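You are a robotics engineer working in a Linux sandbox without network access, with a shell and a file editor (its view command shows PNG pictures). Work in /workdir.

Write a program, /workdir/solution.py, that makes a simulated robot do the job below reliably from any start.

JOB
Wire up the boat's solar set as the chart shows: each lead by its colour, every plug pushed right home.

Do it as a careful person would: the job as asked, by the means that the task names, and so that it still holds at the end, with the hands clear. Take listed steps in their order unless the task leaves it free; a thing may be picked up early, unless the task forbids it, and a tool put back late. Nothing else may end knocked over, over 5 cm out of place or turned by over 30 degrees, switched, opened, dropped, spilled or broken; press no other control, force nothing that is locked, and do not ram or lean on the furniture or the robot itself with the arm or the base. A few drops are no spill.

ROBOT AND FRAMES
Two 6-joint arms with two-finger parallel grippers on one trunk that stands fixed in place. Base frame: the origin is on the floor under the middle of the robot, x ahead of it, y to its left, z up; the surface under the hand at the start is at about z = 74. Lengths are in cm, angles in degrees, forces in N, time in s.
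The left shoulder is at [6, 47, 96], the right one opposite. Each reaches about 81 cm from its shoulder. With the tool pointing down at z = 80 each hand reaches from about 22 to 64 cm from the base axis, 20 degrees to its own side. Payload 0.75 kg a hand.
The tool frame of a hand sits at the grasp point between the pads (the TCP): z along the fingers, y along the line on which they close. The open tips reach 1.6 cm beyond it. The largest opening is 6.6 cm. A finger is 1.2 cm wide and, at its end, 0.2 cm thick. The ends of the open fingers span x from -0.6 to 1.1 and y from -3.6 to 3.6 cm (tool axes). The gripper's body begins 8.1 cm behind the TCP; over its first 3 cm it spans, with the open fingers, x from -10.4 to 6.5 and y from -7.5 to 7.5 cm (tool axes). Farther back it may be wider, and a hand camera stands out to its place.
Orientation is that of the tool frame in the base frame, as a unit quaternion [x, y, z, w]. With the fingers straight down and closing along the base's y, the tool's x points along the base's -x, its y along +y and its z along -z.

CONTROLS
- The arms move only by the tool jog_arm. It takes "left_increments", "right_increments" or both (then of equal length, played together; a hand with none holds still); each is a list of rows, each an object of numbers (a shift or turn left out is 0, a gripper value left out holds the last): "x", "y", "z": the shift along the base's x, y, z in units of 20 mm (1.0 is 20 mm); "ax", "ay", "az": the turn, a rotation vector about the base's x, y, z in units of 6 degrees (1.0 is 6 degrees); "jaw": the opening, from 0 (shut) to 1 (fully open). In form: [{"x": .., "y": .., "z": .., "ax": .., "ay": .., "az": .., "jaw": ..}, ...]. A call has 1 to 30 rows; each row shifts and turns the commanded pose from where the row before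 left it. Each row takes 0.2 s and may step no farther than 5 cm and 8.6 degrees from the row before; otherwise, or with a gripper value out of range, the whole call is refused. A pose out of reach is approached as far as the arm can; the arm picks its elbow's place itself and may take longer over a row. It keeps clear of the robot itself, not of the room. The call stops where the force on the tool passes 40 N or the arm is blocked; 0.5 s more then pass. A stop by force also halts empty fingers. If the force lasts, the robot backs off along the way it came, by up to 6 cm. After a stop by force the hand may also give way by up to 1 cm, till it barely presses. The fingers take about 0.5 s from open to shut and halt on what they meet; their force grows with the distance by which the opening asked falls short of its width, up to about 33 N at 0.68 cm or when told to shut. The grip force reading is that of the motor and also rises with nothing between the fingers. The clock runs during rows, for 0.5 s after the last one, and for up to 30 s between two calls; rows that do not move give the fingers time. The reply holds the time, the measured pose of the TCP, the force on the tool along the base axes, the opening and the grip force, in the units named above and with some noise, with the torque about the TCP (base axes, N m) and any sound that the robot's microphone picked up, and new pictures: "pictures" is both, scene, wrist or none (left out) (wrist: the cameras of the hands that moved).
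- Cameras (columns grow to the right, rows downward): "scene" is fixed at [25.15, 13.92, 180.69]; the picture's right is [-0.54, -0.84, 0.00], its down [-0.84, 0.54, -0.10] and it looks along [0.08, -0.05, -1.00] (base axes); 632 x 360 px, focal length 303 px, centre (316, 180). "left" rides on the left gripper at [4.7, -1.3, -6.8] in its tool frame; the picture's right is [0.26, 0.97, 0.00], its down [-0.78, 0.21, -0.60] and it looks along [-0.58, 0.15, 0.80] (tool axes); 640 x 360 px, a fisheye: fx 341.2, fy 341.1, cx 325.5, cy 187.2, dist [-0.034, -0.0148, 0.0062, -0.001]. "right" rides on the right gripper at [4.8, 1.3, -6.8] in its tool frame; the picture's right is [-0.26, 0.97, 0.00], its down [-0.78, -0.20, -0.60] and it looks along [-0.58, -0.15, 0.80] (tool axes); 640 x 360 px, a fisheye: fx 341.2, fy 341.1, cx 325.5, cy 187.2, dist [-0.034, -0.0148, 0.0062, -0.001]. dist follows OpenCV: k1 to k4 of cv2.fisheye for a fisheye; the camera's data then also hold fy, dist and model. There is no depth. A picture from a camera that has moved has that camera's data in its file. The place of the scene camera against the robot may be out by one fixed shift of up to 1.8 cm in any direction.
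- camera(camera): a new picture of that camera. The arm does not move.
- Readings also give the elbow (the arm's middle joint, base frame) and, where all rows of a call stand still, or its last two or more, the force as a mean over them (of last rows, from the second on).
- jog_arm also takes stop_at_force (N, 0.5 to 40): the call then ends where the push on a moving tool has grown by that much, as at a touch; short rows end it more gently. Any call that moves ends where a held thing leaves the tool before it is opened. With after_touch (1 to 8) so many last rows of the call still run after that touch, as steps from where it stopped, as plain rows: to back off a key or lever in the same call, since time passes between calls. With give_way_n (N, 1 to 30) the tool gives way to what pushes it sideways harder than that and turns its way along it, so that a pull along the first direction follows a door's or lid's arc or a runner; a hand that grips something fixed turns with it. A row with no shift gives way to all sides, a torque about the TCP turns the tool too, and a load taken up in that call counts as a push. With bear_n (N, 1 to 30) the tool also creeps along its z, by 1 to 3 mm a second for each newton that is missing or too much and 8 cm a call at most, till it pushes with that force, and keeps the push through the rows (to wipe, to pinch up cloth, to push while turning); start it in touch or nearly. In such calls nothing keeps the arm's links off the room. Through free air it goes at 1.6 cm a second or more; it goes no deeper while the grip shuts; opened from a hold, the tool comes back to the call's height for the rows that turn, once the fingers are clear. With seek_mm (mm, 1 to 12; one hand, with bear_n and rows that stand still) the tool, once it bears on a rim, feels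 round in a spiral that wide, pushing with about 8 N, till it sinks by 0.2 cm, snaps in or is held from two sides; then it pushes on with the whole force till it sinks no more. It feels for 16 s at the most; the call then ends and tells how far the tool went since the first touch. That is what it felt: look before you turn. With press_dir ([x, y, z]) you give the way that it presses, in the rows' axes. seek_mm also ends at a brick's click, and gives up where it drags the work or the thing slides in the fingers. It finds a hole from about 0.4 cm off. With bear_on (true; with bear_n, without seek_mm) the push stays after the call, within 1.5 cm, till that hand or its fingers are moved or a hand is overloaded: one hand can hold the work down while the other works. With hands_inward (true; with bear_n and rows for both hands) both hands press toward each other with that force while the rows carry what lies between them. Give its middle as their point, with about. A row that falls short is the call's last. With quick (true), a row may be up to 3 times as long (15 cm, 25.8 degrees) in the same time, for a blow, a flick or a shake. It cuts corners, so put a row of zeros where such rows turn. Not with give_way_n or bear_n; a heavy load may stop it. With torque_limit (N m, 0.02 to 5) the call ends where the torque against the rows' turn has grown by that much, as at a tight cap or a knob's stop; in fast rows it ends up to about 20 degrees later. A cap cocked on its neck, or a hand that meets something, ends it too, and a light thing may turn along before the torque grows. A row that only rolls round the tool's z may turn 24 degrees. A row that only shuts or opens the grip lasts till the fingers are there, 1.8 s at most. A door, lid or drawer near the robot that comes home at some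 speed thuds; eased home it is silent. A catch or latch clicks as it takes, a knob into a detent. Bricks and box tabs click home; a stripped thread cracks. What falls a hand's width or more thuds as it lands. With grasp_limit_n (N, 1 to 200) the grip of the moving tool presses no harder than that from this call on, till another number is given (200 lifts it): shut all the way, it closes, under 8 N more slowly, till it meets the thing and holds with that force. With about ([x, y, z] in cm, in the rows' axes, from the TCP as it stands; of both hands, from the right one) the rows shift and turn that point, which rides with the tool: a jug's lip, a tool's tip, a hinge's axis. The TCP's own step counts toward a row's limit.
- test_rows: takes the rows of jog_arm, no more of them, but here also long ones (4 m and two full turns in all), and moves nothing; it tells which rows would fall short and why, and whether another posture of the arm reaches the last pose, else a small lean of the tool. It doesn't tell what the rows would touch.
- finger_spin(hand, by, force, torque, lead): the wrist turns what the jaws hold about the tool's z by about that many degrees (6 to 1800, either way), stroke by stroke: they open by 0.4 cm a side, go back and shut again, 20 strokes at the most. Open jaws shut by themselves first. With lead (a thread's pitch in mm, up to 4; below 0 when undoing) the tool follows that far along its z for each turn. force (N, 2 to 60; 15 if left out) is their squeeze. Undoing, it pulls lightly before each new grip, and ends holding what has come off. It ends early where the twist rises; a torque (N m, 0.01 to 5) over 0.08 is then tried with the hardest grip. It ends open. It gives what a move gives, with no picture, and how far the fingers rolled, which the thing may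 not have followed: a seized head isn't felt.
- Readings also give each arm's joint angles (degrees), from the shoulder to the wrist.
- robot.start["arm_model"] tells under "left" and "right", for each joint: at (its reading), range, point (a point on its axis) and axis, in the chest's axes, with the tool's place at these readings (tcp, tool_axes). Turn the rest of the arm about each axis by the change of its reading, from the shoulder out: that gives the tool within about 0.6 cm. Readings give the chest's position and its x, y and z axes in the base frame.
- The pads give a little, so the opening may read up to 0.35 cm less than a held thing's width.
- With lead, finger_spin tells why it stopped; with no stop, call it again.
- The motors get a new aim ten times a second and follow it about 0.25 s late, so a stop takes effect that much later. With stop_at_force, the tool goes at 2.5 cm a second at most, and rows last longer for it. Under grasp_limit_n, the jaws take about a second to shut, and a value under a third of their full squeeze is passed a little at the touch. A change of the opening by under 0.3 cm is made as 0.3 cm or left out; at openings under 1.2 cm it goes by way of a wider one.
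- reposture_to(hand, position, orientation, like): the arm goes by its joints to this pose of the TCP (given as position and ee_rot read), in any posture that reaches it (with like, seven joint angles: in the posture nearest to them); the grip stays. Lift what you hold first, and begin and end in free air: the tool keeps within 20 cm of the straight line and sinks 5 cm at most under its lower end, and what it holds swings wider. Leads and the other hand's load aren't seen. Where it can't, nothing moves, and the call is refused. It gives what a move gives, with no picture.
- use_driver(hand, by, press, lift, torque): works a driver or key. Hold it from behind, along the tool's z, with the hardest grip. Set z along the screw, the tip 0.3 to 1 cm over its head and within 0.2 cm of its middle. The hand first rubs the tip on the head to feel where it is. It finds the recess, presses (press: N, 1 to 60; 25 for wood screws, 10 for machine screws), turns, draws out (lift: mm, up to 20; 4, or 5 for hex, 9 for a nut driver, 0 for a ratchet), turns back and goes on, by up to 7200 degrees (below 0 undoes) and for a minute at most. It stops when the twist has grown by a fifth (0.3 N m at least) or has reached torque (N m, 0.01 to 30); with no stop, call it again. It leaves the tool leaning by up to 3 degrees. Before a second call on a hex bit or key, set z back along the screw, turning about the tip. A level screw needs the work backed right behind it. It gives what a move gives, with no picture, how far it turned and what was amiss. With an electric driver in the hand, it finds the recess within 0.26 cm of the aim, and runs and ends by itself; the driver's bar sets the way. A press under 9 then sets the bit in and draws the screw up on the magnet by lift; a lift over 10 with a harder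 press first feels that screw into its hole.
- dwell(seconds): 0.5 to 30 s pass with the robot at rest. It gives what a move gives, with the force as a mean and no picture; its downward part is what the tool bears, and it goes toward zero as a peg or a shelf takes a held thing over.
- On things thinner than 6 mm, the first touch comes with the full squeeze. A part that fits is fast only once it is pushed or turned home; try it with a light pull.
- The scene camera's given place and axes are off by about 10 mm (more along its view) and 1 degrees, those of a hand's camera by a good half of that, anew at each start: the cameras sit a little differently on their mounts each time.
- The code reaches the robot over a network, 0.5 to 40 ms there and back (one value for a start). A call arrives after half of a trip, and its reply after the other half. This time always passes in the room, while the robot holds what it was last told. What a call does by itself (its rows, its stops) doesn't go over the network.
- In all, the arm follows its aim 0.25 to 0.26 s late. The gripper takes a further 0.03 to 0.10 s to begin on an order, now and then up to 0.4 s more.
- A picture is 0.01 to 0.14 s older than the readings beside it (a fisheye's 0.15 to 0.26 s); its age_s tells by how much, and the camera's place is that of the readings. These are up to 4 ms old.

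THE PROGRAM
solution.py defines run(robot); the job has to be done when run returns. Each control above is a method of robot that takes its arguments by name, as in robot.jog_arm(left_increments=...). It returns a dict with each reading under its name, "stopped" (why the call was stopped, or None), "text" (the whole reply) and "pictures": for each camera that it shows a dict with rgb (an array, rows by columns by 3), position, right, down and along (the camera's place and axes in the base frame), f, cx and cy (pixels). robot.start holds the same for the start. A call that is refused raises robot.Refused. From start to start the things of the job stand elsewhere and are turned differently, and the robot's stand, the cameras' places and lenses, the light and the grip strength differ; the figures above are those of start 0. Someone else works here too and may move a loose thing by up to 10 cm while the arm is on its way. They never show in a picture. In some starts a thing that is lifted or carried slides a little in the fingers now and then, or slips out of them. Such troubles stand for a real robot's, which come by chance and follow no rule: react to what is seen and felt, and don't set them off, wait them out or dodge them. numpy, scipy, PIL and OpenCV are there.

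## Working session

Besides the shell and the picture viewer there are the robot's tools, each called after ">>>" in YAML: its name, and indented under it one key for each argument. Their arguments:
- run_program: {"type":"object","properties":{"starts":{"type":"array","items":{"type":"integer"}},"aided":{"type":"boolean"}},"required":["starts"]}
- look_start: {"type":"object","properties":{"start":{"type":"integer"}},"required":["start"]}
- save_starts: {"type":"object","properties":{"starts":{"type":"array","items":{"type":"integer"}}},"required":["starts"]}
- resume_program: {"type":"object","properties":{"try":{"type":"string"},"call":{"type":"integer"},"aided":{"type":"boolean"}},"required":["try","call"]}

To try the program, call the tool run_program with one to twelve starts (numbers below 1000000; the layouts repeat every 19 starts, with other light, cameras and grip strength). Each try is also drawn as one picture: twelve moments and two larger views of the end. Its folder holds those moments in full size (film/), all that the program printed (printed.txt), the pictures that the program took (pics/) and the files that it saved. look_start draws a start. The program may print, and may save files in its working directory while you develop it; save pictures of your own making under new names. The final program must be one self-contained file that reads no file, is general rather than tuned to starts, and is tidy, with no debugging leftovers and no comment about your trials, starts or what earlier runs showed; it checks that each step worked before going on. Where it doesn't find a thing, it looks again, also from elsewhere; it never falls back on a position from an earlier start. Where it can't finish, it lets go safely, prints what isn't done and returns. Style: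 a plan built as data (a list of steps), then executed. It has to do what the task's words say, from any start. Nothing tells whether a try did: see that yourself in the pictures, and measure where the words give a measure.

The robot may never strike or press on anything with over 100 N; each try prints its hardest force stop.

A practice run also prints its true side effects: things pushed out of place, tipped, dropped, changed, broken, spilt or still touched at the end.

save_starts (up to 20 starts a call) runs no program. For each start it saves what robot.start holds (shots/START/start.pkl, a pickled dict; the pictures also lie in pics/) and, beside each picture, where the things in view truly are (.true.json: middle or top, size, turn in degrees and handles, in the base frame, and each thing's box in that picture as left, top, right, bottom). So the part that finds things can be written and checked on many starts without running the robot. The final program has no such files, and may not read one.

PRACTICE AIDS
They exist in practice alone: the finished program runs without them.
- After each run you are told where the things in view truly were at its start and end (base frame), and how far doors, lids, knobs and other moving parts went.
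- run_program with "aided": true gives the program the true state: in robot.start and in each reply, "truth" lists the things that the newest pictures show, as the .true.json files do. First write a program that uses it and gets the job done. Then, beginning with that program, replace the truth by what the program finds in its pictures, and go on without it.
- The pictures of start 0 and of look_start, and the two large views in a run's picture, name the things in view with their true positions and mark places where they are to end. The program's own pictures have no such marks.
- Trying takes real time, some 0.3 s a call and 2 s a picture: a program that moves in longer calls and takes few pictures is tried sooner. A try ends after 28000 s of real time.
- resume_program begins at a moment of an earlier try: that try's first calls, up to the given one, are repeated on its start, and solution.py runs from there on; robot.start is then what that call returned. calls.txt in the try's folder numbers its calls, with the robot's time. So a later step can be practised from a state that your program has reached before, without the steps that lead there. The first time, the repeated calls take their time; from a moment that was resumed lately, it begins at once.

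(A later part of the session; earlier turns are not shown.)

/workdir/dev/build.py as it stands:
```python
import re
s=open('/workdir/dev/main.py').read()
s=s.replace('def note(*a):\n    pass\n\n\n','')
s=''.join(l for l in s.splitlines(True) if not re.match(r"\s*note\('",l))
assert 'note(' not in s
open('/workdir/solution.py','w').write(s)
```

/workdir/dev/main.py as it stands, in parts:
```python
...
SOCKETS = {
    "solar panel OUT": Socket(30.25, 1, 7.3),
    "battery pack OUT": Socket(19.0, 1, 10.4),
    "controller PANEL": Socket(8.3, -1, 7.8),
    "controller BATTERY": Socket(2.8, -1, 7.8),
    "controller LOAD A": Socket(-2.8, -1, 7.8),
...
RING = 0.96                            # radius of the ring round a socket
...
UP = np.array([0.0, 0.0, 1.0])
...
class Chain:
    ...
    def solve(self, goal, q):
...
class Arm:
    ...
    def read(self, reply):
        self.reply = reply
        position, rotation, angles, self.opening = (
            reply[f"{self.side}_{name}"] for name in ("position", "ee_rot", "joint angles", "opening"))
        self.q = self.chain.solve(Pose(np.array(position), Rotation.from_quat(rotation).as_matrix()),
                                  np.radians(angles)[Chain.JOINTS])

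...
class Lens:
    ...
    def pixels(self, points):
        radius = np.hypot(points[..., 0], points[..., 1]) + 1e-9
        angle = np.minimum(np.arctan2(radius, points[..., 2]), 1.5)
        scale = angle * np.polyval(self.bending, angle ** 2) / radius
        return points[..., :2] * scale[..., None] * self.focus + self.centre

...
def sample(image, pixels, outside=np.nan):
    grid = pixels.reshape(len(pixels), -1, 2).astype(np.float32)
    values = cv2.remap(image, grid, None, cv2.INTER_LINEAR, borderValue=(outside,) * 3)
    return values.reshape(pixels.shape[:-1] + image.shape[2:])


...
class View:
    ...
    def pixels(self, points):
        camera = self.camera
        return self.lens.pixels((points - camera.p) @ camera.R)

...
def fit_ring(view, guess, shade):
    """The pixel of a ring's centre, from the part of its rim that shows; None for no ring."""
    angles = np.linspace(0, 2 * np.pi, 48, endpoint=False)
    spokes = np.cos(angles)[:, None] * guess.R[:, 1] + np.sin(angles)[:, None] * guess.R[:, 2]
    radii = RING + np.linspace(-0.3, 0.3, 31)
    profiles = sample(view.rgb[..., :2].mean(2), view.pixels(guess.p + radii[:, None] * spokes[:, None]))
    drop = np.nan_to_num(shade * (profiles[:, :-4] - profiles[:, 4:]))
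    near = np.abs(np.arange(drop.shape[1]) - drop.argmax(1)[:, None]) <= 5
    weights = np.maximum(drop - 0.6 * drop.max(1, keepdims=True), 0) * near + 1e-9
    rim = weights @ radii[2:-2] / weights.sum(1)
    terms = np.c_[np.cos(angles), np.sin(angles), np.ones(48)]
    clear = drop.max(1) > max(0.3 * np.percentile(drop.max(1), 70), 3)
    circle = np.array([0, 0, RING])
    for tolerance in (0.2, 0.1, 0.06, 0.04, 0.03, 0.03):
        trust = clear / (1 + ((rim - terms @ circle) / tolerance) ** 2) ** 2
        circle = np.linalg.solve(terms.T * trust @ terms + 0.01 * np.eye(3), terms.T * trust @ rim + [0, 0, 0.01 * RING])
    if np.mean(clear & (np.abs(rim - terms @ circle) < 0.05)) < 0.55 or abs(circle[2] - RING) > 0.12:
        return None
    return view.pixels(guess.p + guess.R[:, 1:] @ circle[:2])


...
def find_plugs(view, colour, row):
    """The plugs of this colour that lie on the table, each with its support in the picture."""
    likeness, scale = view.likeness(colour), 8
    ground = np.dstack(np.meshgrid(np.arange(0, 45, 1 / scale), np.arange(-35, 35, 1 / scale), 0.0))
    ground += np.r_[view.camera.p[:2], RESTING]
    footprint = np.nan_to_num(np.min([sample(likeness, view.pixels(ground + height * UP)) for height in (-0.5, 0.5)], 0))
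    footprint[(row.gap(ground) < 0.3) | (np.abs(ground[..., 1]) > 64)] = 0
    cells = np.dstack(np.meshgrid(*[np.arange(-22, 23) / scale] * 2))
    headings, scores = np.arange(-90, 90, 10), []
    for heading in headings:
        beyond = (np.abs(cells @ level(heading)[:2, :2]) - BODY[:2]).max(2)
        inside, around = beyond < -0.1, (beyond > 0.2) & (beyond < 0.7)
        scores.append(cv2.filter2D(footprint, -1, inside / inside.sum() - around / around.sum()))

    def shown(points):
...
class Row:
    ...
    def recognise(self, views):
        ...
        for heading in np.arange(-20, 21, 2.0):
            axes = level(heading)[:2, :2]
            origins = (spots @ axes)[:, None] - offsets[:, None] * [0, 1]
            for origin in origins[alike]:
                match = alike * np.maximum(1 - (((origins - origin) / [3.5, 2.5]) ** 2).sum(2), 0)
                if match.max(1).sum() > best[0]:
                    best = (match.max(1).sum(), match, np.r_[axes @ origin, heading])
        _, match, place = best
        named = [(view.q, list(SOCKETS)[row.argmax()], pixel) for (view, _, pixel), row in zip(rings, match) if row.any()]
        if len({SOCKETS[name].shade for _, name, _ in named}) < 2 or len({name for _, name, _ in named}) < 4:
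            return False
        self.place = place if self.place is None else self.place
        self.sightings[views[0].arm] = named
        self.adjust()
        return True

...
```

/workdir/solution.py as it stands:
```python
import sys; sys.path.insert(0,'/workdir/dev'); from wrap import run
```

```bash
cd /workdir && sed -n 800,1122p dev/main.py
```

```text
            if self.remember(colour, found):
                break
        if not found:
            raise Trouble(f"no loose {colour} plug is to be seen")

    def plug_for(self, name):
        """Of the lead's loose plugs, the one on this socket's side."""
        towards = self.row.socket(name).p - self.row.socket(PARTNER[name]).p
        return max(self.loose[COLOUR_OF[name]], key=lambda plug: plug.p @ towards, default=None)

    # -------- choosing an order and a grip

    def cable_track(self, name):
        """Where the cable will hang from this socket, as far as the middle of its lead."""
        socket, other = self.row.socket(name), self.row.socket(PARTNER[name])
        share = np.linspace(0, 0.5, 20)[:, None]
        depth = 2 * BODY[0] + (60 - 0.9 * distance(other, socket)) * share * (1 - share)
        return socket.p - depth * socket.R[:, 0] + (other.p - socket.p) * share ** 2 * (3 - 2 * share)

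    def best_order(self):
        """The sockets lead by lead, so that few cables come to hang over plugs still to be fetched."""
        plugs = {name: self.plug_for(name) for name in SOCKETS}
        overhang = {(one, later): closeness(self.cable_track(one), plugs[later]) if plugs[later] else 0
                    for one, later in permutations(SOCKETS, 2)}

        def bother(order):
            way = np.abs(np.diff([SOCKETS[name].left for name in ("transducer SIGNAL",) + order])).sum()
            return sum(overhang[pair] for pair in combinations(order, 2)) + way / 500
        orders = (sum(pairs, ()) for leads in permutations(LEADS.values())
                  for pairs in product(*(permutations(lead.sockets) for lead in leads)))
        return min(orders, key=bother)

    def seating(self, arm, held, name):
        """The strain of bringing a held plug into a socket, and the roll about its pin that eases it most."""
        socket, options = self.row.socket(name), []
        for roll in -arm.sign * np.arange(0, 21, 5):
            home = home_pose(socket, roll, held)
            start = shifted(home, -(LEADS[COLOUR_OF[name]].pin + 3.5) * socket.R[:, 0])
            cramped = max(0.3 - self.row.clearance(home, FINGER_FRONT), 0)
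            options.append((max(arm.strain(home), arm.strain(start)) + 40 * cramped + abs(roll) / 10, roll))
        return min(options)

    def choose_grip(self, plug, name):
        """The easiest grip, and whether it serves for the socket too or only to lay the plug better."""
        tried = self.tried[name]
        onward = {(arm, pitch): self.seating(arm, holding(pitch), name)[0]
                  for arm, pitch in product(self.arms, PITCHES)}
        by_stages = min(onward.values()) + 5
        options = []
        for grip in map(Grip._make, product(self.arms, PITCHES + (0,), (0, -8, 8, -16, 16), OFFSETS)):
            arm, pitch, roll, offset = grip
            rest = onward.get((arm, pitch), np.inf) if offset == USUAL else np.inf
            grasp = grasp_pose(plug, grip)
            strain = max(arm.strain(grasp), arm.strain(self.viewpoint(grasp)))
            cramped = max(0.5 - self.row.clearance(grasp, hand_edges(2.3)), 0)
            oddness = (PITCH - pitch) / 14 + abs(roll) / 6 + OFFSETS.index(offset) / 4
            staleness = tried.count(grip) / 2 + 2 * sum(other.offset == offset for other in tried)
            cost = strain + 4 * cramped + oddness + staleness + min(rest, by_stages)
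            options.append((cost, grip, rest < by_stages))
        note('grip', name, plug, min(options, key=lambda option: option[0]))
        return cheapest(options)

    # -------- one plug

    def connect(self, name):
        """Fetch the plug that belongs in this socket and push it in, by stages if it lies awkwardly."""
        if name in self.filled:
            return
        for _ in range(3):
            plug, grip, direct = self.approach(name)
            self.tried[name].append(grip)
            held = self.pick(plug, grip, name)
            if direct:
                self.insert(grip.arm, held, name)
                return
            self.lay_down(name, grip)
            self.tried[name].clear()
        raise Trouble("the plug does not come to lie within easy reach")

    def approach(self, name):
        """Bring a hand over the plug, following it if it has been moved; gives the plug and its grip."""
        colour = COLOUR_OF[name]
        for _ in range(5):
            missing = len(self.loose[colour]) < self.still_loose(colour)
            if missing:
                self.search(name)
            expected = self.plug_for(name)
            grip, direct = self.choose_grip(expected, name)
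            self.travel(grip.arm, self.viewpoint(grasp_pose(expected, grip)), opening=FULL_OPENING)
            view, _ = self.look(grip.arm)
            found = find_plugs(view, colour, self.row)
            self.forget(colour, expected)
            self.remember(colour, found)
            for plug, _ in found:
                if distance(plug, expected) < 2.5 and plug.R[:, 0] @ expected.R[:, 0] > np.cos(np.radians(20)):
                    note('hover', grip.arm, view, colour, plug, _)
                    return plug, grip, direct
            note('miss', grip.arm, view, colour, expected, 0)
            if missing and all(distance(plug, expected) > 2.5 for plug, _ in found):
                return expected, grip, direct    # hidden from here, though the search has just seen it
        raise Trouble("the plug is not where it was seen")

    def pick(self, plug, grip, name):
        """Take a plug off the table; gives its pose in the tool's frame."""
        arm, colour, grasp = grip.arm, COLOUR_OF[name], grasp_pose(plug, grip)
        arm.set_opening(0)    # come down shut and open over the plug, to part the cables that hang there
        arm.move(drawn_back(grasp, 5.5))
        arm.move(drawn_back(grasp, 2.0), step=1.5)
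        arm.set_opening(3.2)
        view, _ = self.look(arm)
        plug, support = fit_lying(view, view.likeness(colour), plug, 0.3)
        note('near', arm, view, colour, plug, support)
        if support < 0.4:
            raise Trouble("the plug is not under the fingers")
        grasp = grasp_pose(plug, grip)
        arm.move(drawn_back(grasp, 1.6), rest=2, opening=2.3)
        for gap in (0.9, 0.35, 0.0):
            arm.move(drawn_back(grasp, gap), step=1)
            if arm.pose.p[2] > drawn_back(grasp, gap).p[2] + 0.35 + 0.2 * gap:
                raise Trouble("something is in the way of the fingers")
        note('down', arm, grasp)
        held = compose(inverse(arm.pose), plug)
        arm.set_opening(0)
        note('shut', arm, grasp)
        if grip.offset == USUAL or arm.opening < EMPTY:
            self.check_grip(arm)
        self.forget(colour, plug)
        self.carrying = name, grip
        arm.move(drawn_back(arm.pose, 3), step=1)
        return Pose(held.p * [1, 0, 1], holding(grip.pitch).R)

    @staticmethod
    def check_grip(arm):
        if not NARROWEST < arm.opening < WIDEST:
            raise Trouble(f"the fingers stand {arm.opening:.1f} cm apart, so they hold no plug squarely")

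    def insert(self, arm, held, name):
        """Bring the held plug to its socket, push it home and let go."""
        pin, socket = LEADS[COLOUR_OF[name]].pin, self.row.socket(name)
        axis, as_taken = socket.R[:, 0], held
        _, roll = self.seating(arm, held, name)
        self.travel(arm, shifted(home_pose(socket, roll, held), -(pin + 3.5) * axis), step=2)
        for nudge in (0, 0, 0.2, -0.2):
            socket, held = self.line_up(arm, name, roll, held, as_taken)
            home = home_pose(shifted(socket, nudge * UP), roll, held)
            for gap in (1.9, 1.4, 0.9, 0.5, 0.2):
                arm.move(shifted(home, -(pin + gap) * axis))
            note('mouth', arm, shifted(home, -(pin + 0.2) * axis))
            if self.push(arm, home, held, pin):
                self.filled.add(name)
                self.let_go(arm)
                return
            arm.move(arm.pose)
            arm.move(shifted(home, -(pin + 3) * axis), step=0.7)
        raise Trouble("the plug does not click in")

    def line_up(self, arm, name, roll, held, as_taken):
        """Look at plug and socket from close in front, peering round the fingers if they hide the ring;
        gives the socket as seen and the plug's pose in the tool's frame."""
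        colour, socket = COLOUR_OF[name], self.row.socket(name)
        home = home_pose(socket, roll, held)
        for peer in (0, 0.6, 1.0):
            aside = peer * (-arm.sign * home.R[:, 1] - 0.6 * UP)
            arm.move(shifted(home, aside - (LEADS[colour].pin + 2.2) * socket.R[:, 0]), step=1, rest=2)
            self.check_grip(arm)
            view, rings = self.look(arm)
            held, socket = fit_held(view, colour, held), self.row.socket(name)
            if name in rings:
                socket = Pose(view.on_plane(rings[name], socket.p, socket.R[:, 0]), socket.R)
            planned, home = home, home_pose(socket, roll, held)
            slide, _, rise = (held.p - as_taken.p) @ as_taken.R
            if (slide > 0.6 or rise < -0.5 or angle_between(held.R, as_taken.R) > 14
                    or self.row.clearance(home, FINGER_FRONT) < 0.1 or arm.strain(home) > 5):
                raise Trouble("the plug has slipped too far in the fingers")
            note('ring', arm, name, name in rings, socket, distance(home, planned), angle_between(home.R, planned.R), roll)
            if name in rings and distance(home, planned) < 0.5 and angle_between(home.R, planned.R) < 4:
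                break
        return socket, held

    @staticmethod
    def push(arm, home, held, pin):
        """Push a plug straight on into its socket, ever harder; tell whether it clicked."""
        axis = compose(home, held).R[:, 0]
        force, left = 0, (home.p - arm.pose.p) @ axis
        while force <= 32:
            snapped = arm.press(shifted(home, (0.25 - left) * axis), held.p, axis, force)
            note('push', arm, home, force)
            if snapped:
                return True
            before, left = left, (home.p - arm.pose.p) @ axis
            if before - left < 0.12:
                force += 4
            on_the_rim = force > 16 and left > pin - 0.4
            if on_the_rim or left < -0.6 or arm.opening < NARROWEST:
                break
        return False

    def let_go(self, arm):
        """Take the load off, open a little and draw the fingers out."""
        self.carrying = None
        with suppress(Trouble):
            arm.move(arm.pose)
        arm.set_opening(2.6)
        arm.move(drawn_back(arm.pose, 4.5), step=1.5)

    def lay_down(self, name, grip):
        """Lay the held plug on a free place in front of its socket, within its cable's reach."""
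        arm, colour = grip.arm, COLOUR_OF[name]
        taken = [plug.p - back * plug.R[:, 0] for plugs in self.loose.values() for plug in plugs for back in (0, 4, 8)]
        taken += [point for other in self.filled for point in self.cable_track(other)] + [self.last_place[colour]]
        options = []
        for gap, aside in product((7, 10, 13), range(-15, 16, 3)):
            spot = self.before_row(gap, SOCKETS[name].left + aside, RESTING)
            taut = max(distance(spot, self.row.socket(PARTNER[name])) - CABLE_REACH, 0)
            strain = arm.strain(grasp_pose(spot, grip))
            options.append((strain + 2 * taut + 4 * closeness(taken, spot) + (gap + abs(aside)) / 6, spot))
        spot, = cheapest(options)
        note('lay', arm, spot.p)
        grasp = grasp_pose(spot, grip)
        withdrawal = max(LEADS[colour].pin + 4 - self.row.gap(arm.pose.p), 0)
        arm.move(shifted(arm.pose, -withdrawal * spot.R[:, 0]), step=1)
        self.travel(arm, drawn_back(grasp, 3), step=2)
        arm.move(drawn_back(grasp, 0.2), step=1)
        self.loose[colour].insert(0, spot)
        self.let_go(arm)

    def press_home(self, name):
        """Feel for a plug in its socket and press till it gives no more; tell whether it is there."""
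        socket, options = self.row.socket(name), []
        for arm, pitch in product(self.arms, PITCHES):
            strain, roll = self.seating(arm, holding(pitch), name)
            options.append((strain + (PITCH - pitch) / 14, arm, holding(pitch), roll))
        arm, held, roll = cheapest(options)
        axis, out, clicked = socket.R[:, 0], 0, name in self.filled
        for _ in range(6):
            grasp = shifted(home_pose(socket, roll, held), -out * axis)
            self.travel(arm, drawn_back(grasp, 3.5), opening=2.6)
            for gap in (1.8, 0.6, 0.0):
                arm.move(drawn_back(grasp, gap), step=1)
            arm.set_opening(0)
            note('shut', arm, grasp)
            taken, there = arm.pose, arm.opening > NARROWEST
            for force in (8, 16, 20, 24, 28):
                if there and (force <= 16 or not clicked):
                    clicked |= arm.press(shifted(arm.pose, 0.25 * axis), held.p, axis, force)
                    note('push', arm, grasp, force)
            given = (arm.pose.p - taken.p) @ axis
            self.let_go(arm)
            if there and out == 0 and abs(given) < 0.25:
                return True
            out = 0 if there else out + 1.5
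            if out > LEADS[COLOUR_OF[name]].pin:
                return False
        return clicked

    def secure(self, name):
        """Make sure that a plug is right home, and put it in anew if it is not there."""
        if name in self.filled and not self.press_home(name):
            print(f"The {COLOUR_OF[name]} plug has come out of {name}.")
            self.filled.remove(name)
        self.connect(name)

    def recover(self):
        """Get the working hand empty and up; a plug that it has lost may hang in its socket."""
        arm = self.working
        name, grip = self.carrying or (None, None)
        with suppress(Trouble):
            if name and arm.opening > EMPTY:
                self.lay_down(name, grip)
                return
            if name:
                self.last_place[COLOUR_OF[name]] = arm.pose.p
                if distance(arm.pose, self.row.socket(name)) < LEADS[COLOUR_OF[name]].pin + 5:
                    self.let_go(arm)
                    if self.press_home(name):
                        self.filled.add(name)
                    return
        with suppress(Trouble):
            self.let_go(self.working)

    def clear(self):
        for arm in sorted(self.arms, key=lambda arm: arm is not self.working):
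            self.park(arm)


# ---------------------------------------------------------------- the plan

def make_plan(job):
    """Every plug into its socket, then once along the row to press each again."""
    order = job.best_order()
    along_row = sorted(order, key=lambda name: SOCKETS[name].left, reverse=SOCKETS[order[-1]].left > 0)
    return [("connect", name) for name in order] + [("secure", name) for name in along_row]


def execute(job, plan):
    """Do the steps in turn, each anew after trouble; tell whether all of them were done."""
    done = 0
    for action, *details in plan:
        note('step', action, details)
        for _ in range(TRIES):
            try:
                getattr(job, action)(*details)
                done += 1
                break
            except Trouble as trouble:
                print(f"{' '.join([action, *details])}: {trouble}")
                job.recover()
    return done == len(plan)


def note(*a):
    pass


def run(robot):
    job = Job(robot)
    if execute(job, [("survey",)]):
        execute(job, make_plan(job))
    if not execute(job, [("clear",)]):
        print("Not done: the hands are not clear.")
    for name in SOCKETS:
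        if name not in job.filled:
            print(f"Not done: the {COLOUR_OF[name]} plug is not in {name}.")
```

>>> run_program:
  starts: [46,65,122,141]
  aided: true

```text
start 46: the program ran to its end; ended at 579 s after 509 calls; force stops 0; side effects: none; picture: runs/021_start46/film.png
truly, at the start (base frame, cm): yellow lead middle [37.0, 32.3, 74.4]; yellow plug middle [48.1, 36.9, 74.7], turned -83.0 degrees; yellow plug middle [48.9, 30.2, 74.7], turned -86.0 degrees; red lead middle [32.9, 21.1, 74.4]; red plug middle [44.1, 22.7, 74.7], turned -102.0 degrees; red plug middle [44.2, 15.7, 74.7], turned -99.0 degrees; green lead middle [32.6, -1.4, 74.3]; green plug middle [41.1, 7.1, 74.7], turned -63.0 degrees; green plug middle [44.5, 0.7, 74.7], turned -63.0 degrees; blue lead middle [30.1, -21.5, 74.3]; blue plug middle [39.3, -13.8, 74.7], turned -66.0 degrees; blue plug middle [42.1, -20.4, 74.7], turned -68.0 degrees; grey lead middle [30.2, -23.5, 74.5]; grey plug middle [43.2, -25.8, 74.8], turned -109.0 degrees; grey plug middle [39.7, -32.3, 74.7], turned -119.0 degrees
truly, at the end (base frame, cm): yellow lead middle [43.0, 24.4, 76.0]; yellow plug middle [53.5, 35.5, 78.5], turned -90.0 degrees; yellow plug middle [53.5, 13.5, 78.5], turned -90.0 degrees; red lead middle [42.4, 16.3, 76.0]; red plug middle [53.5, 24.2, 78.5], turned -90.0 degrees; red plug middle [53.5, 8.0, 78.5], turned -90.0 degrees; green lead middle [42.4, -5.0, 76.1]; green plug middle [53.5, 2.4, 78.5], turned -90.0 degrees; green plug middle [53.5, -11.8, 78.5], turned -90.0 degrees; blue lead middle [42.5, -11.7, 76.1]; blue plug middle [53.5, -3.1, 78.5], turned -90.0 degrees; blue plug middle [53.5, -20.8, 78.5], turned -91.0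 degrees; grey lead middle [42.3, -31.6, 76.1]; grey plug middle [54.5, -26.4, 78.5], turned -90.0 degrees; grey plug middle [54.5, -36.5, 78.5], turned -91.0 degrees
calls 509 filled 10 row [54.29  6.13  1.18]

start 65: the program ran to its end; ended at 563 s after 504 calls; force stops 0; side effects: none; picture: runs/021_start65/film.png
truly, at the start (base frame, cm): yellow lead middle [37.0, 32.3, 74.4]; yellow plug middle [48.1, 36.9, 74.7], turned -83.0 degrees; yellow plug middle [48.9, 30.2, 74.7], turned -86.0 degrees; red lead middle [32.9, 21.2, 74.4]; red plug middle [44.1, 22.7, 74.7], turned -102.0 degrees; red plug middle [44.2, 15.7, 74.7], turned -99.0 degrees; green lead middle [32.6, -1.4, 74.3]; green plug middle [41.1, 7.1, 74.7], turned -63.0 degrees; green plug middle [44.5, 0.7, 74.7], turned -63.0 degrees; blue lead middle [30.1, -21.5, 74.3]; blue plug middle [39.3, -13.8, 74.7], turned -66.0 degrees; blue plug middle [42.1, -20.4, 74.7], turned -68.0 degrees; grey lead middle [30.2, -23.5, 74.5]; grey plug middle [43.2, -25.8, 74.8], turned -109.0 degrees; grey plug middle [39.7, -32.3, 74.7], turned -119.0 degrees
truly, at the end (base frame, cm): yellow lead middle [43.0, 24.4, 76.1]; yellow plug middle [53.5, 35.5, 78.5], turned -90.0 degrees; yellow plug middle [53.4, 13.5, 78.6], turned -90.0 degrees; red lead middle [42.4, 16.3, 76.1]; red plug middle [53.5, 24.2, 78.5], turned -90.0 degrees; red plug middle [53.5, 8.0, 78.5], turned -91.0 degrees; green lead middle [42.4, -4.9, 76.1]; green plug middle [53.4, 2.5, 78.5], turned -92.0 degrees; green plug middle [53.5, -11.8, 78.5], turned -90.0 degrees; blue lead middle [42.5, -11.7, 76.1]; blue plug middle [53.5, -3.1, 78.5], turned -90.0 degrees; blue plug middle [53.5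, -20.8, 78.5], turned -90.0 degrees; grey lead middle [42.3, -31.7, 76.1]; grey plug middle [54.5, -26.4, 78.5], turned -90.0 degrees; grey plug middle [54.5, -36.5, 78.5], turned -90.0 degrees
calls 504 filled 10 row [54.32  6.14  1.22]

start 122: the program ran to its end; ended at 571 s after 508 calls; force stops 0; side effects: none; picture: runs/021_start122/film.png
truly, at the start (base frame, cm): yellow lead middle [37.0, 32.3, 74.4]; yellow plug middle [48.1, 36.9, 74.7], turned -83.0 degrees; yellow plug middle [48.9, 30.2, 74.7], turned -86.0 degrees; red lead middle [32.9, 21.1, 74.4]; red plug middle [44.1, 22.7, 74.7], turned -102.0 degrees; red plug middle [44.2, 15.7, 74.7], turned -99.0 degrees; green lead middle [32.6, -1.4, 74.3]; green plug middle [41.1, 7.1, 74.7], turned -63.0 degrees; green plug middle [44.5, 0.7, 74.7], turned -63.0 degrees; blue lead middle [30.1, -21.5, 74.3]; blue plug middle [39.3, -13.8, 74.7], turned -66.0 degrees; blue plug middle [42.1, -20.4, 74.7], turned -68.0 degrees; grey lead middle [30.2, -23.5, 74.5]; grey plug middle [43.2, -25.8, 74.8], turned -109.0 degrees; grey plug middle [39.7, -32.3, 74.7], turned -119.0 degrees
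truly, at the end (base frame, cm): yellow lead middle [43.0, 24.3, 76.1]; yellow plug middle [53.5, 35.4, 78.5], turned -89.0 degrees; yellow plug middle [53.4, 13.5, 78.6], turned -90.0 degrees; red lead middle [42.4, 16.2, 76.1]; red plug middle [53.5, 24.2, 78.5], turned -90.0 degrees; red plug middle [53.5, 8.0, 78.5], turned -90.0 degrees; green lead middle [42.4, -5.0, 76.1]; green plug middle [53.5, 2.4, 78.5], turned -90.0 degrees; green plug middle [53.5, -11.8, 78.5], turned -90.0 degrees; blue lead middle [42.5, -11.8, 76.1]; blue plug middle [53.5, -3.1, 78.5], turned -90.0 degrees; blue plug middle [53.5, -20.8, 78.5], turned -91.0 degrees; grey lead middle [42.3, -31.7, 76.1]; grey plug middle [54.5, -26.4, 78.5], turned -90.0 degrees; grey plug middle [54.5, -36.5, 78.5], turned -90.0 degrees
calls 508 filled 10 row [54.29  6.09  1.17]

start 141: the program ran to its end; ended at 611 s after 540 calls; force stops 0; side effects: none; picture: runs/021_start141/film.png
truly, at the start (base frame, cm): yellow lead middle [37.0, 32.3, 74.4]; yellow plug middle [48.1, 36.9, 74.7], turned -83.0 degrees; yellow plug middle [48.9, 30.2, 74.7], turned -86.0 degrees; red lead middle [32.9, 21.2, 74.4]; red plug middle [44.1, 22.7, 74.7], turned -102.0 degrees; red plug middle [44.2, 15.7, 74.7], turned -99.0 degrees; green lead middle [32.6, -1.4, 74.3]; green plug middle [41.1, 7.1, 74.7], turned -63.0 degrees; green plug middle [44.5, 0.7, 74.7], turned -63.0 degrees; blue lead middle [30.1, -21.5, 74.3]; blue plug middle [39.3, -13.8, 74.7], turned -66.0 degrees; blue plug middle [42.1, -20.4, 74.7], turned -68.0 degrees; grey lead middle [30.2, -23.5, 74.5]; grey plug middle [43.2, -25.8, 74.8], turned -109.0 degrees; grey plug middle [39.7, -32.3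, 74.7], turned -119.0 degrees
truly, at the end (base frame, cm): yellow lead middle [43.0, 24.5, 76.0]; yellow plug middle [53.5, 35.5, 78.5], turned -89.0 degrees; yellow plug middle [53.5, 13.5, 78.5], turned -90.0 degrees; red lead middle [42.4, 16.1, 76.0]; red plug middle [53.5, 24.2, 78.5], turned -89.0 degrees; red plug middle [53.5, 8.0, 78.5], turned -90.0 degrees; green lead middle [42.3, -4.8, 76.1]; green plug middle [53.5, 2.4, 78.5], turned -91.0 degrees; green plug middle [53.5, -11.8, 78.5], turned -91.0 degrees; blue lead middle [42.5, -11.8, 76.1]; blue plug middle [53.5, -3.1, 78.5], turned -90.0 degrees; blue plug middle [53.5, -20.8, 78.5], turned -90.0 degrees; grey lead middle [42.3, -31.7, 76.1]; grey plug middle [54.5, -26.4, 78.5], turned -91.0 degrees; grey plug middle [54.5, -36.5, 78.5], turned -90.0 degrees
339 connect controller PANEL: the fingers stand 1.8 cm apart, so they hold no plug squarely
calls 540 filled 10 row [54.34  6.05  1.1 ]
```

```bash
cd /workdir && cp dev/main.py dev/old/main_v3_021.py && python3 dev/build.py && wc -l solution.py && python3 -m pyflakes solution.py 2>&1 | head; python3 - <<'E'
import ast,re,collections
s=open('/workdir/solution.py').read()
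t=ast.parse(s)
# names defined and never used
defs=[]
for n in ast.walk(t):
    if isinstance(n,(ast.FunctionDef,ast.ClassDef)): defs.append(n.name)
for n in t.body:
    if isinstance(n,ast.Assign):
        for x in ast.walk(n.targets[0]):
            if isinstance(x,ast.Name): defs.append(x.id)
    if isinstance(n,(ast.Import,ast.ImportFrom)):
        for a in n.names: defs.append(a.asname or a.name)
for d in defs:
    if len(re.findall(r'\b'+d+r'\b',s))<2: print('unused',d)
# locals stored never loaded
for f in ast.walk(t):
    if isinstance(f,ast.FunctionDef):
        st={x.id for x in ast.walk(f) if isinstance(x,ast.Name) and isinstance(x.ctx,ast.Store)}|{a.arg for a in f.args.args}
        ld={x.id for x in ast.walk(f) if isinstance(x,ast.Name) and isinstance(x.ctx,ast.Load)}
        for u in st-ld-{'_','self'}: print(f.name,'unused local',u)
attrs=collections.Counter(re.findall(r'\.(\w+)',s))
for m in set(re.findall(r'self\.(\w+)',s)):
    if attrs[m]<2: print('attr once',m)
for i,l in enumerate(s.splitlines(),1):
    if len(l)>120: print('long',i,len(l))
print([w for w in ('truth','open(','note','trial','start 0','debug') if w in s])
E
```

```text
1102 solution.py
python3.13: No module named pyflakes
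unused run
attr once approach
attr once pick
attr once push
attr once line_up
attr once find_row
attr once choose_grip
attr once jog
attr once connect
attr once search
attr once misses
long 392 121
long 495 121
long 593 122
[]
```

View /workdir/runs/021_start141/film.png

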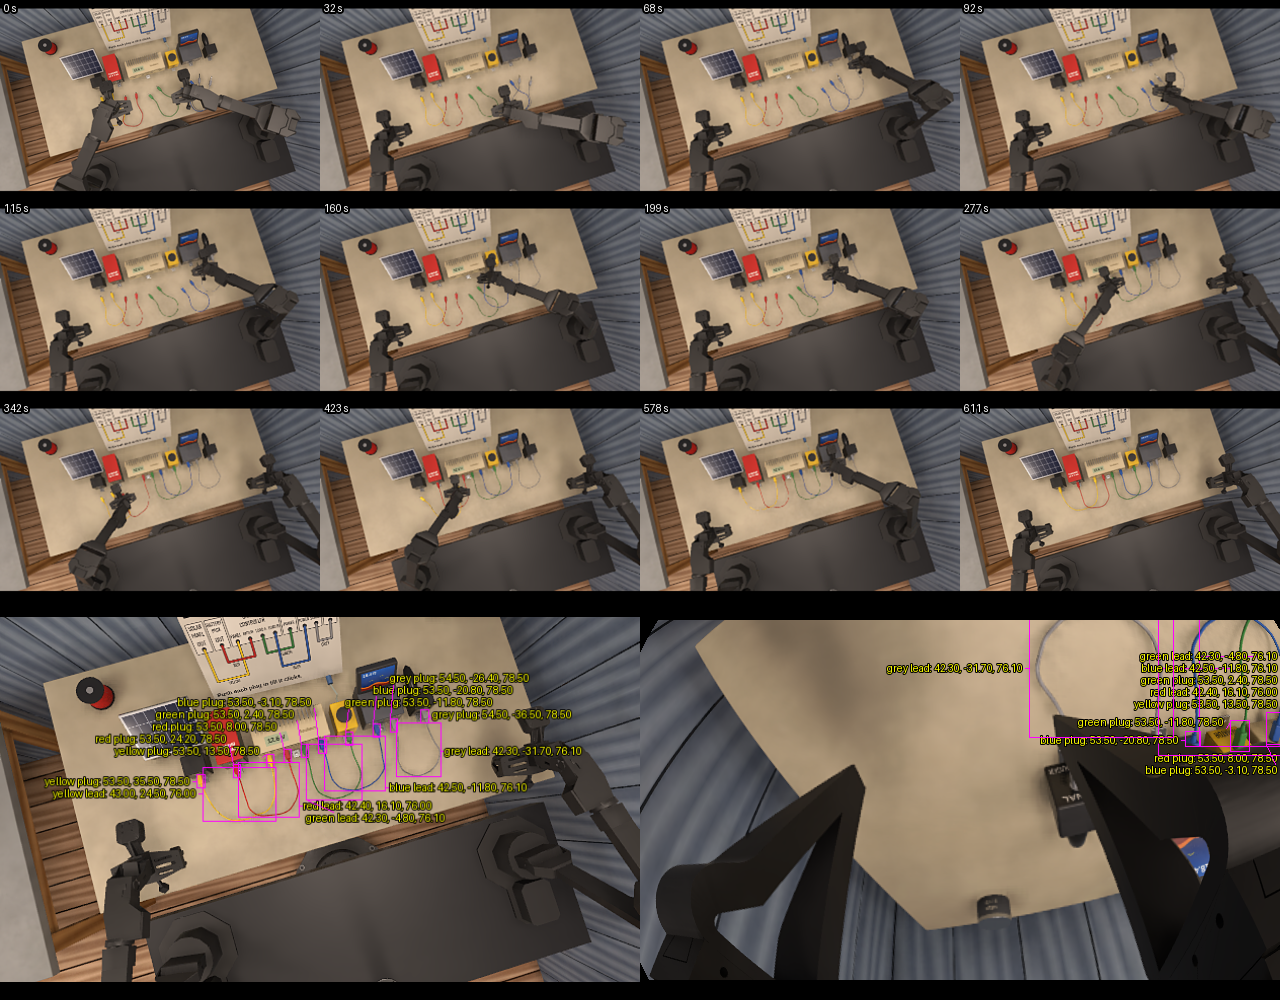

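```bash
cd /workdir && python3 - <<'E'
p='dev/main.py'
s=open(p).read()
def rep(a,b):
    global s
    assert s.count(a)==1,a
    s=s.replace(a,b)
rep("""        circle = np.linalg.solve(terms.T * trust @ terms + 0.01 * np.eye(3), terms.T * trust @ rim + [0, 0, 0.01 * RING])
""","""        circle = np.linalg.solve(terms.T * trust @ terms + 0.01 * np.eye(3),
                                 terms.T * trust @ rim + [0, 0, 0.01 * RING])
""")
rep("""    footprint = np.nan_to_num(np.min([sample(likeness, view.pixels(ground + height * UP)) for height in (-0.5, 0.5)], 0))
""","""    layers = [sample(likeness, view.pixels(ground + height * UP)) for height in (-0.5, 0.5)]
    footprint = np.nan_to_num(np.min(layers, 0))
""")
rep("""        named = [(view.q, list(SOCKETS)[row.argmax()], pixel) for (view, _, pixel), row in zip(rings, match) if row.any()]
""","""        named = [(view.q, list(SOCKETS)[row.argmax()], pixel)
                 for (view, _, pixel), row in zip(rings, match) if row.any()]
""")
open(p,'w').write(s)
E
python3 dev/build.py && python3 -c "import ast;ast.parse(open('solution.py').read())" && awk 'length>120' solution.py; md5sum solution.py; tail -45 solution.py
```

```text
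0b26341dcc23d879536e4fae358dacd4  solution.py
                    self.let_go(arm)
                    if self.press_home(name):
                        self.filled.add(name)
                    return
        with suppress(Trouble):
            self.let_go(self.working)

    def clear(self):
        for arm in sorted(self.arms, key=lambda arm: arm is not self.working):
            self.park(arm)


# ---------------------------------------------------------------- the plan

def make_plan(job):
    """Every plug into its socket, then once along the row to press each again."""
    order = job.best_order()
    along_row = sorted(order, key=lambda name: SOCKETS[name].left, reverse=SOCKETS[order[-1]].left > 0)
    return [("connect", name) for name in order] + [("secure", name) for name in along_row]


def execute(job, plan):
    """Do the steps in turn, each anew after trouble; tell whether all of them were done."""
    done = 0
    for action, *details in plan:
        for _ in range(TRIES):
            try:
                getattr(job, action)(*details)
                done += 1
                break
            except Trouble as trouble:
                print(f"{' '.join([action, *details])}: {trouble}")
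                job.recover()
    return done == len(plan)


def run(robot):
    job = Job(robot)
    if execute(job, [("survey",)]):
        execute(job, make_plan(job))
    if not execute(job, [("clear",)]):
        print("Not done: the hands are not clear.")
    for name in SOCKETS:
        if name not in job.filled:
            print(f"Not done: the {COLOUR_OF[name]} plug is not in {name}.")
```

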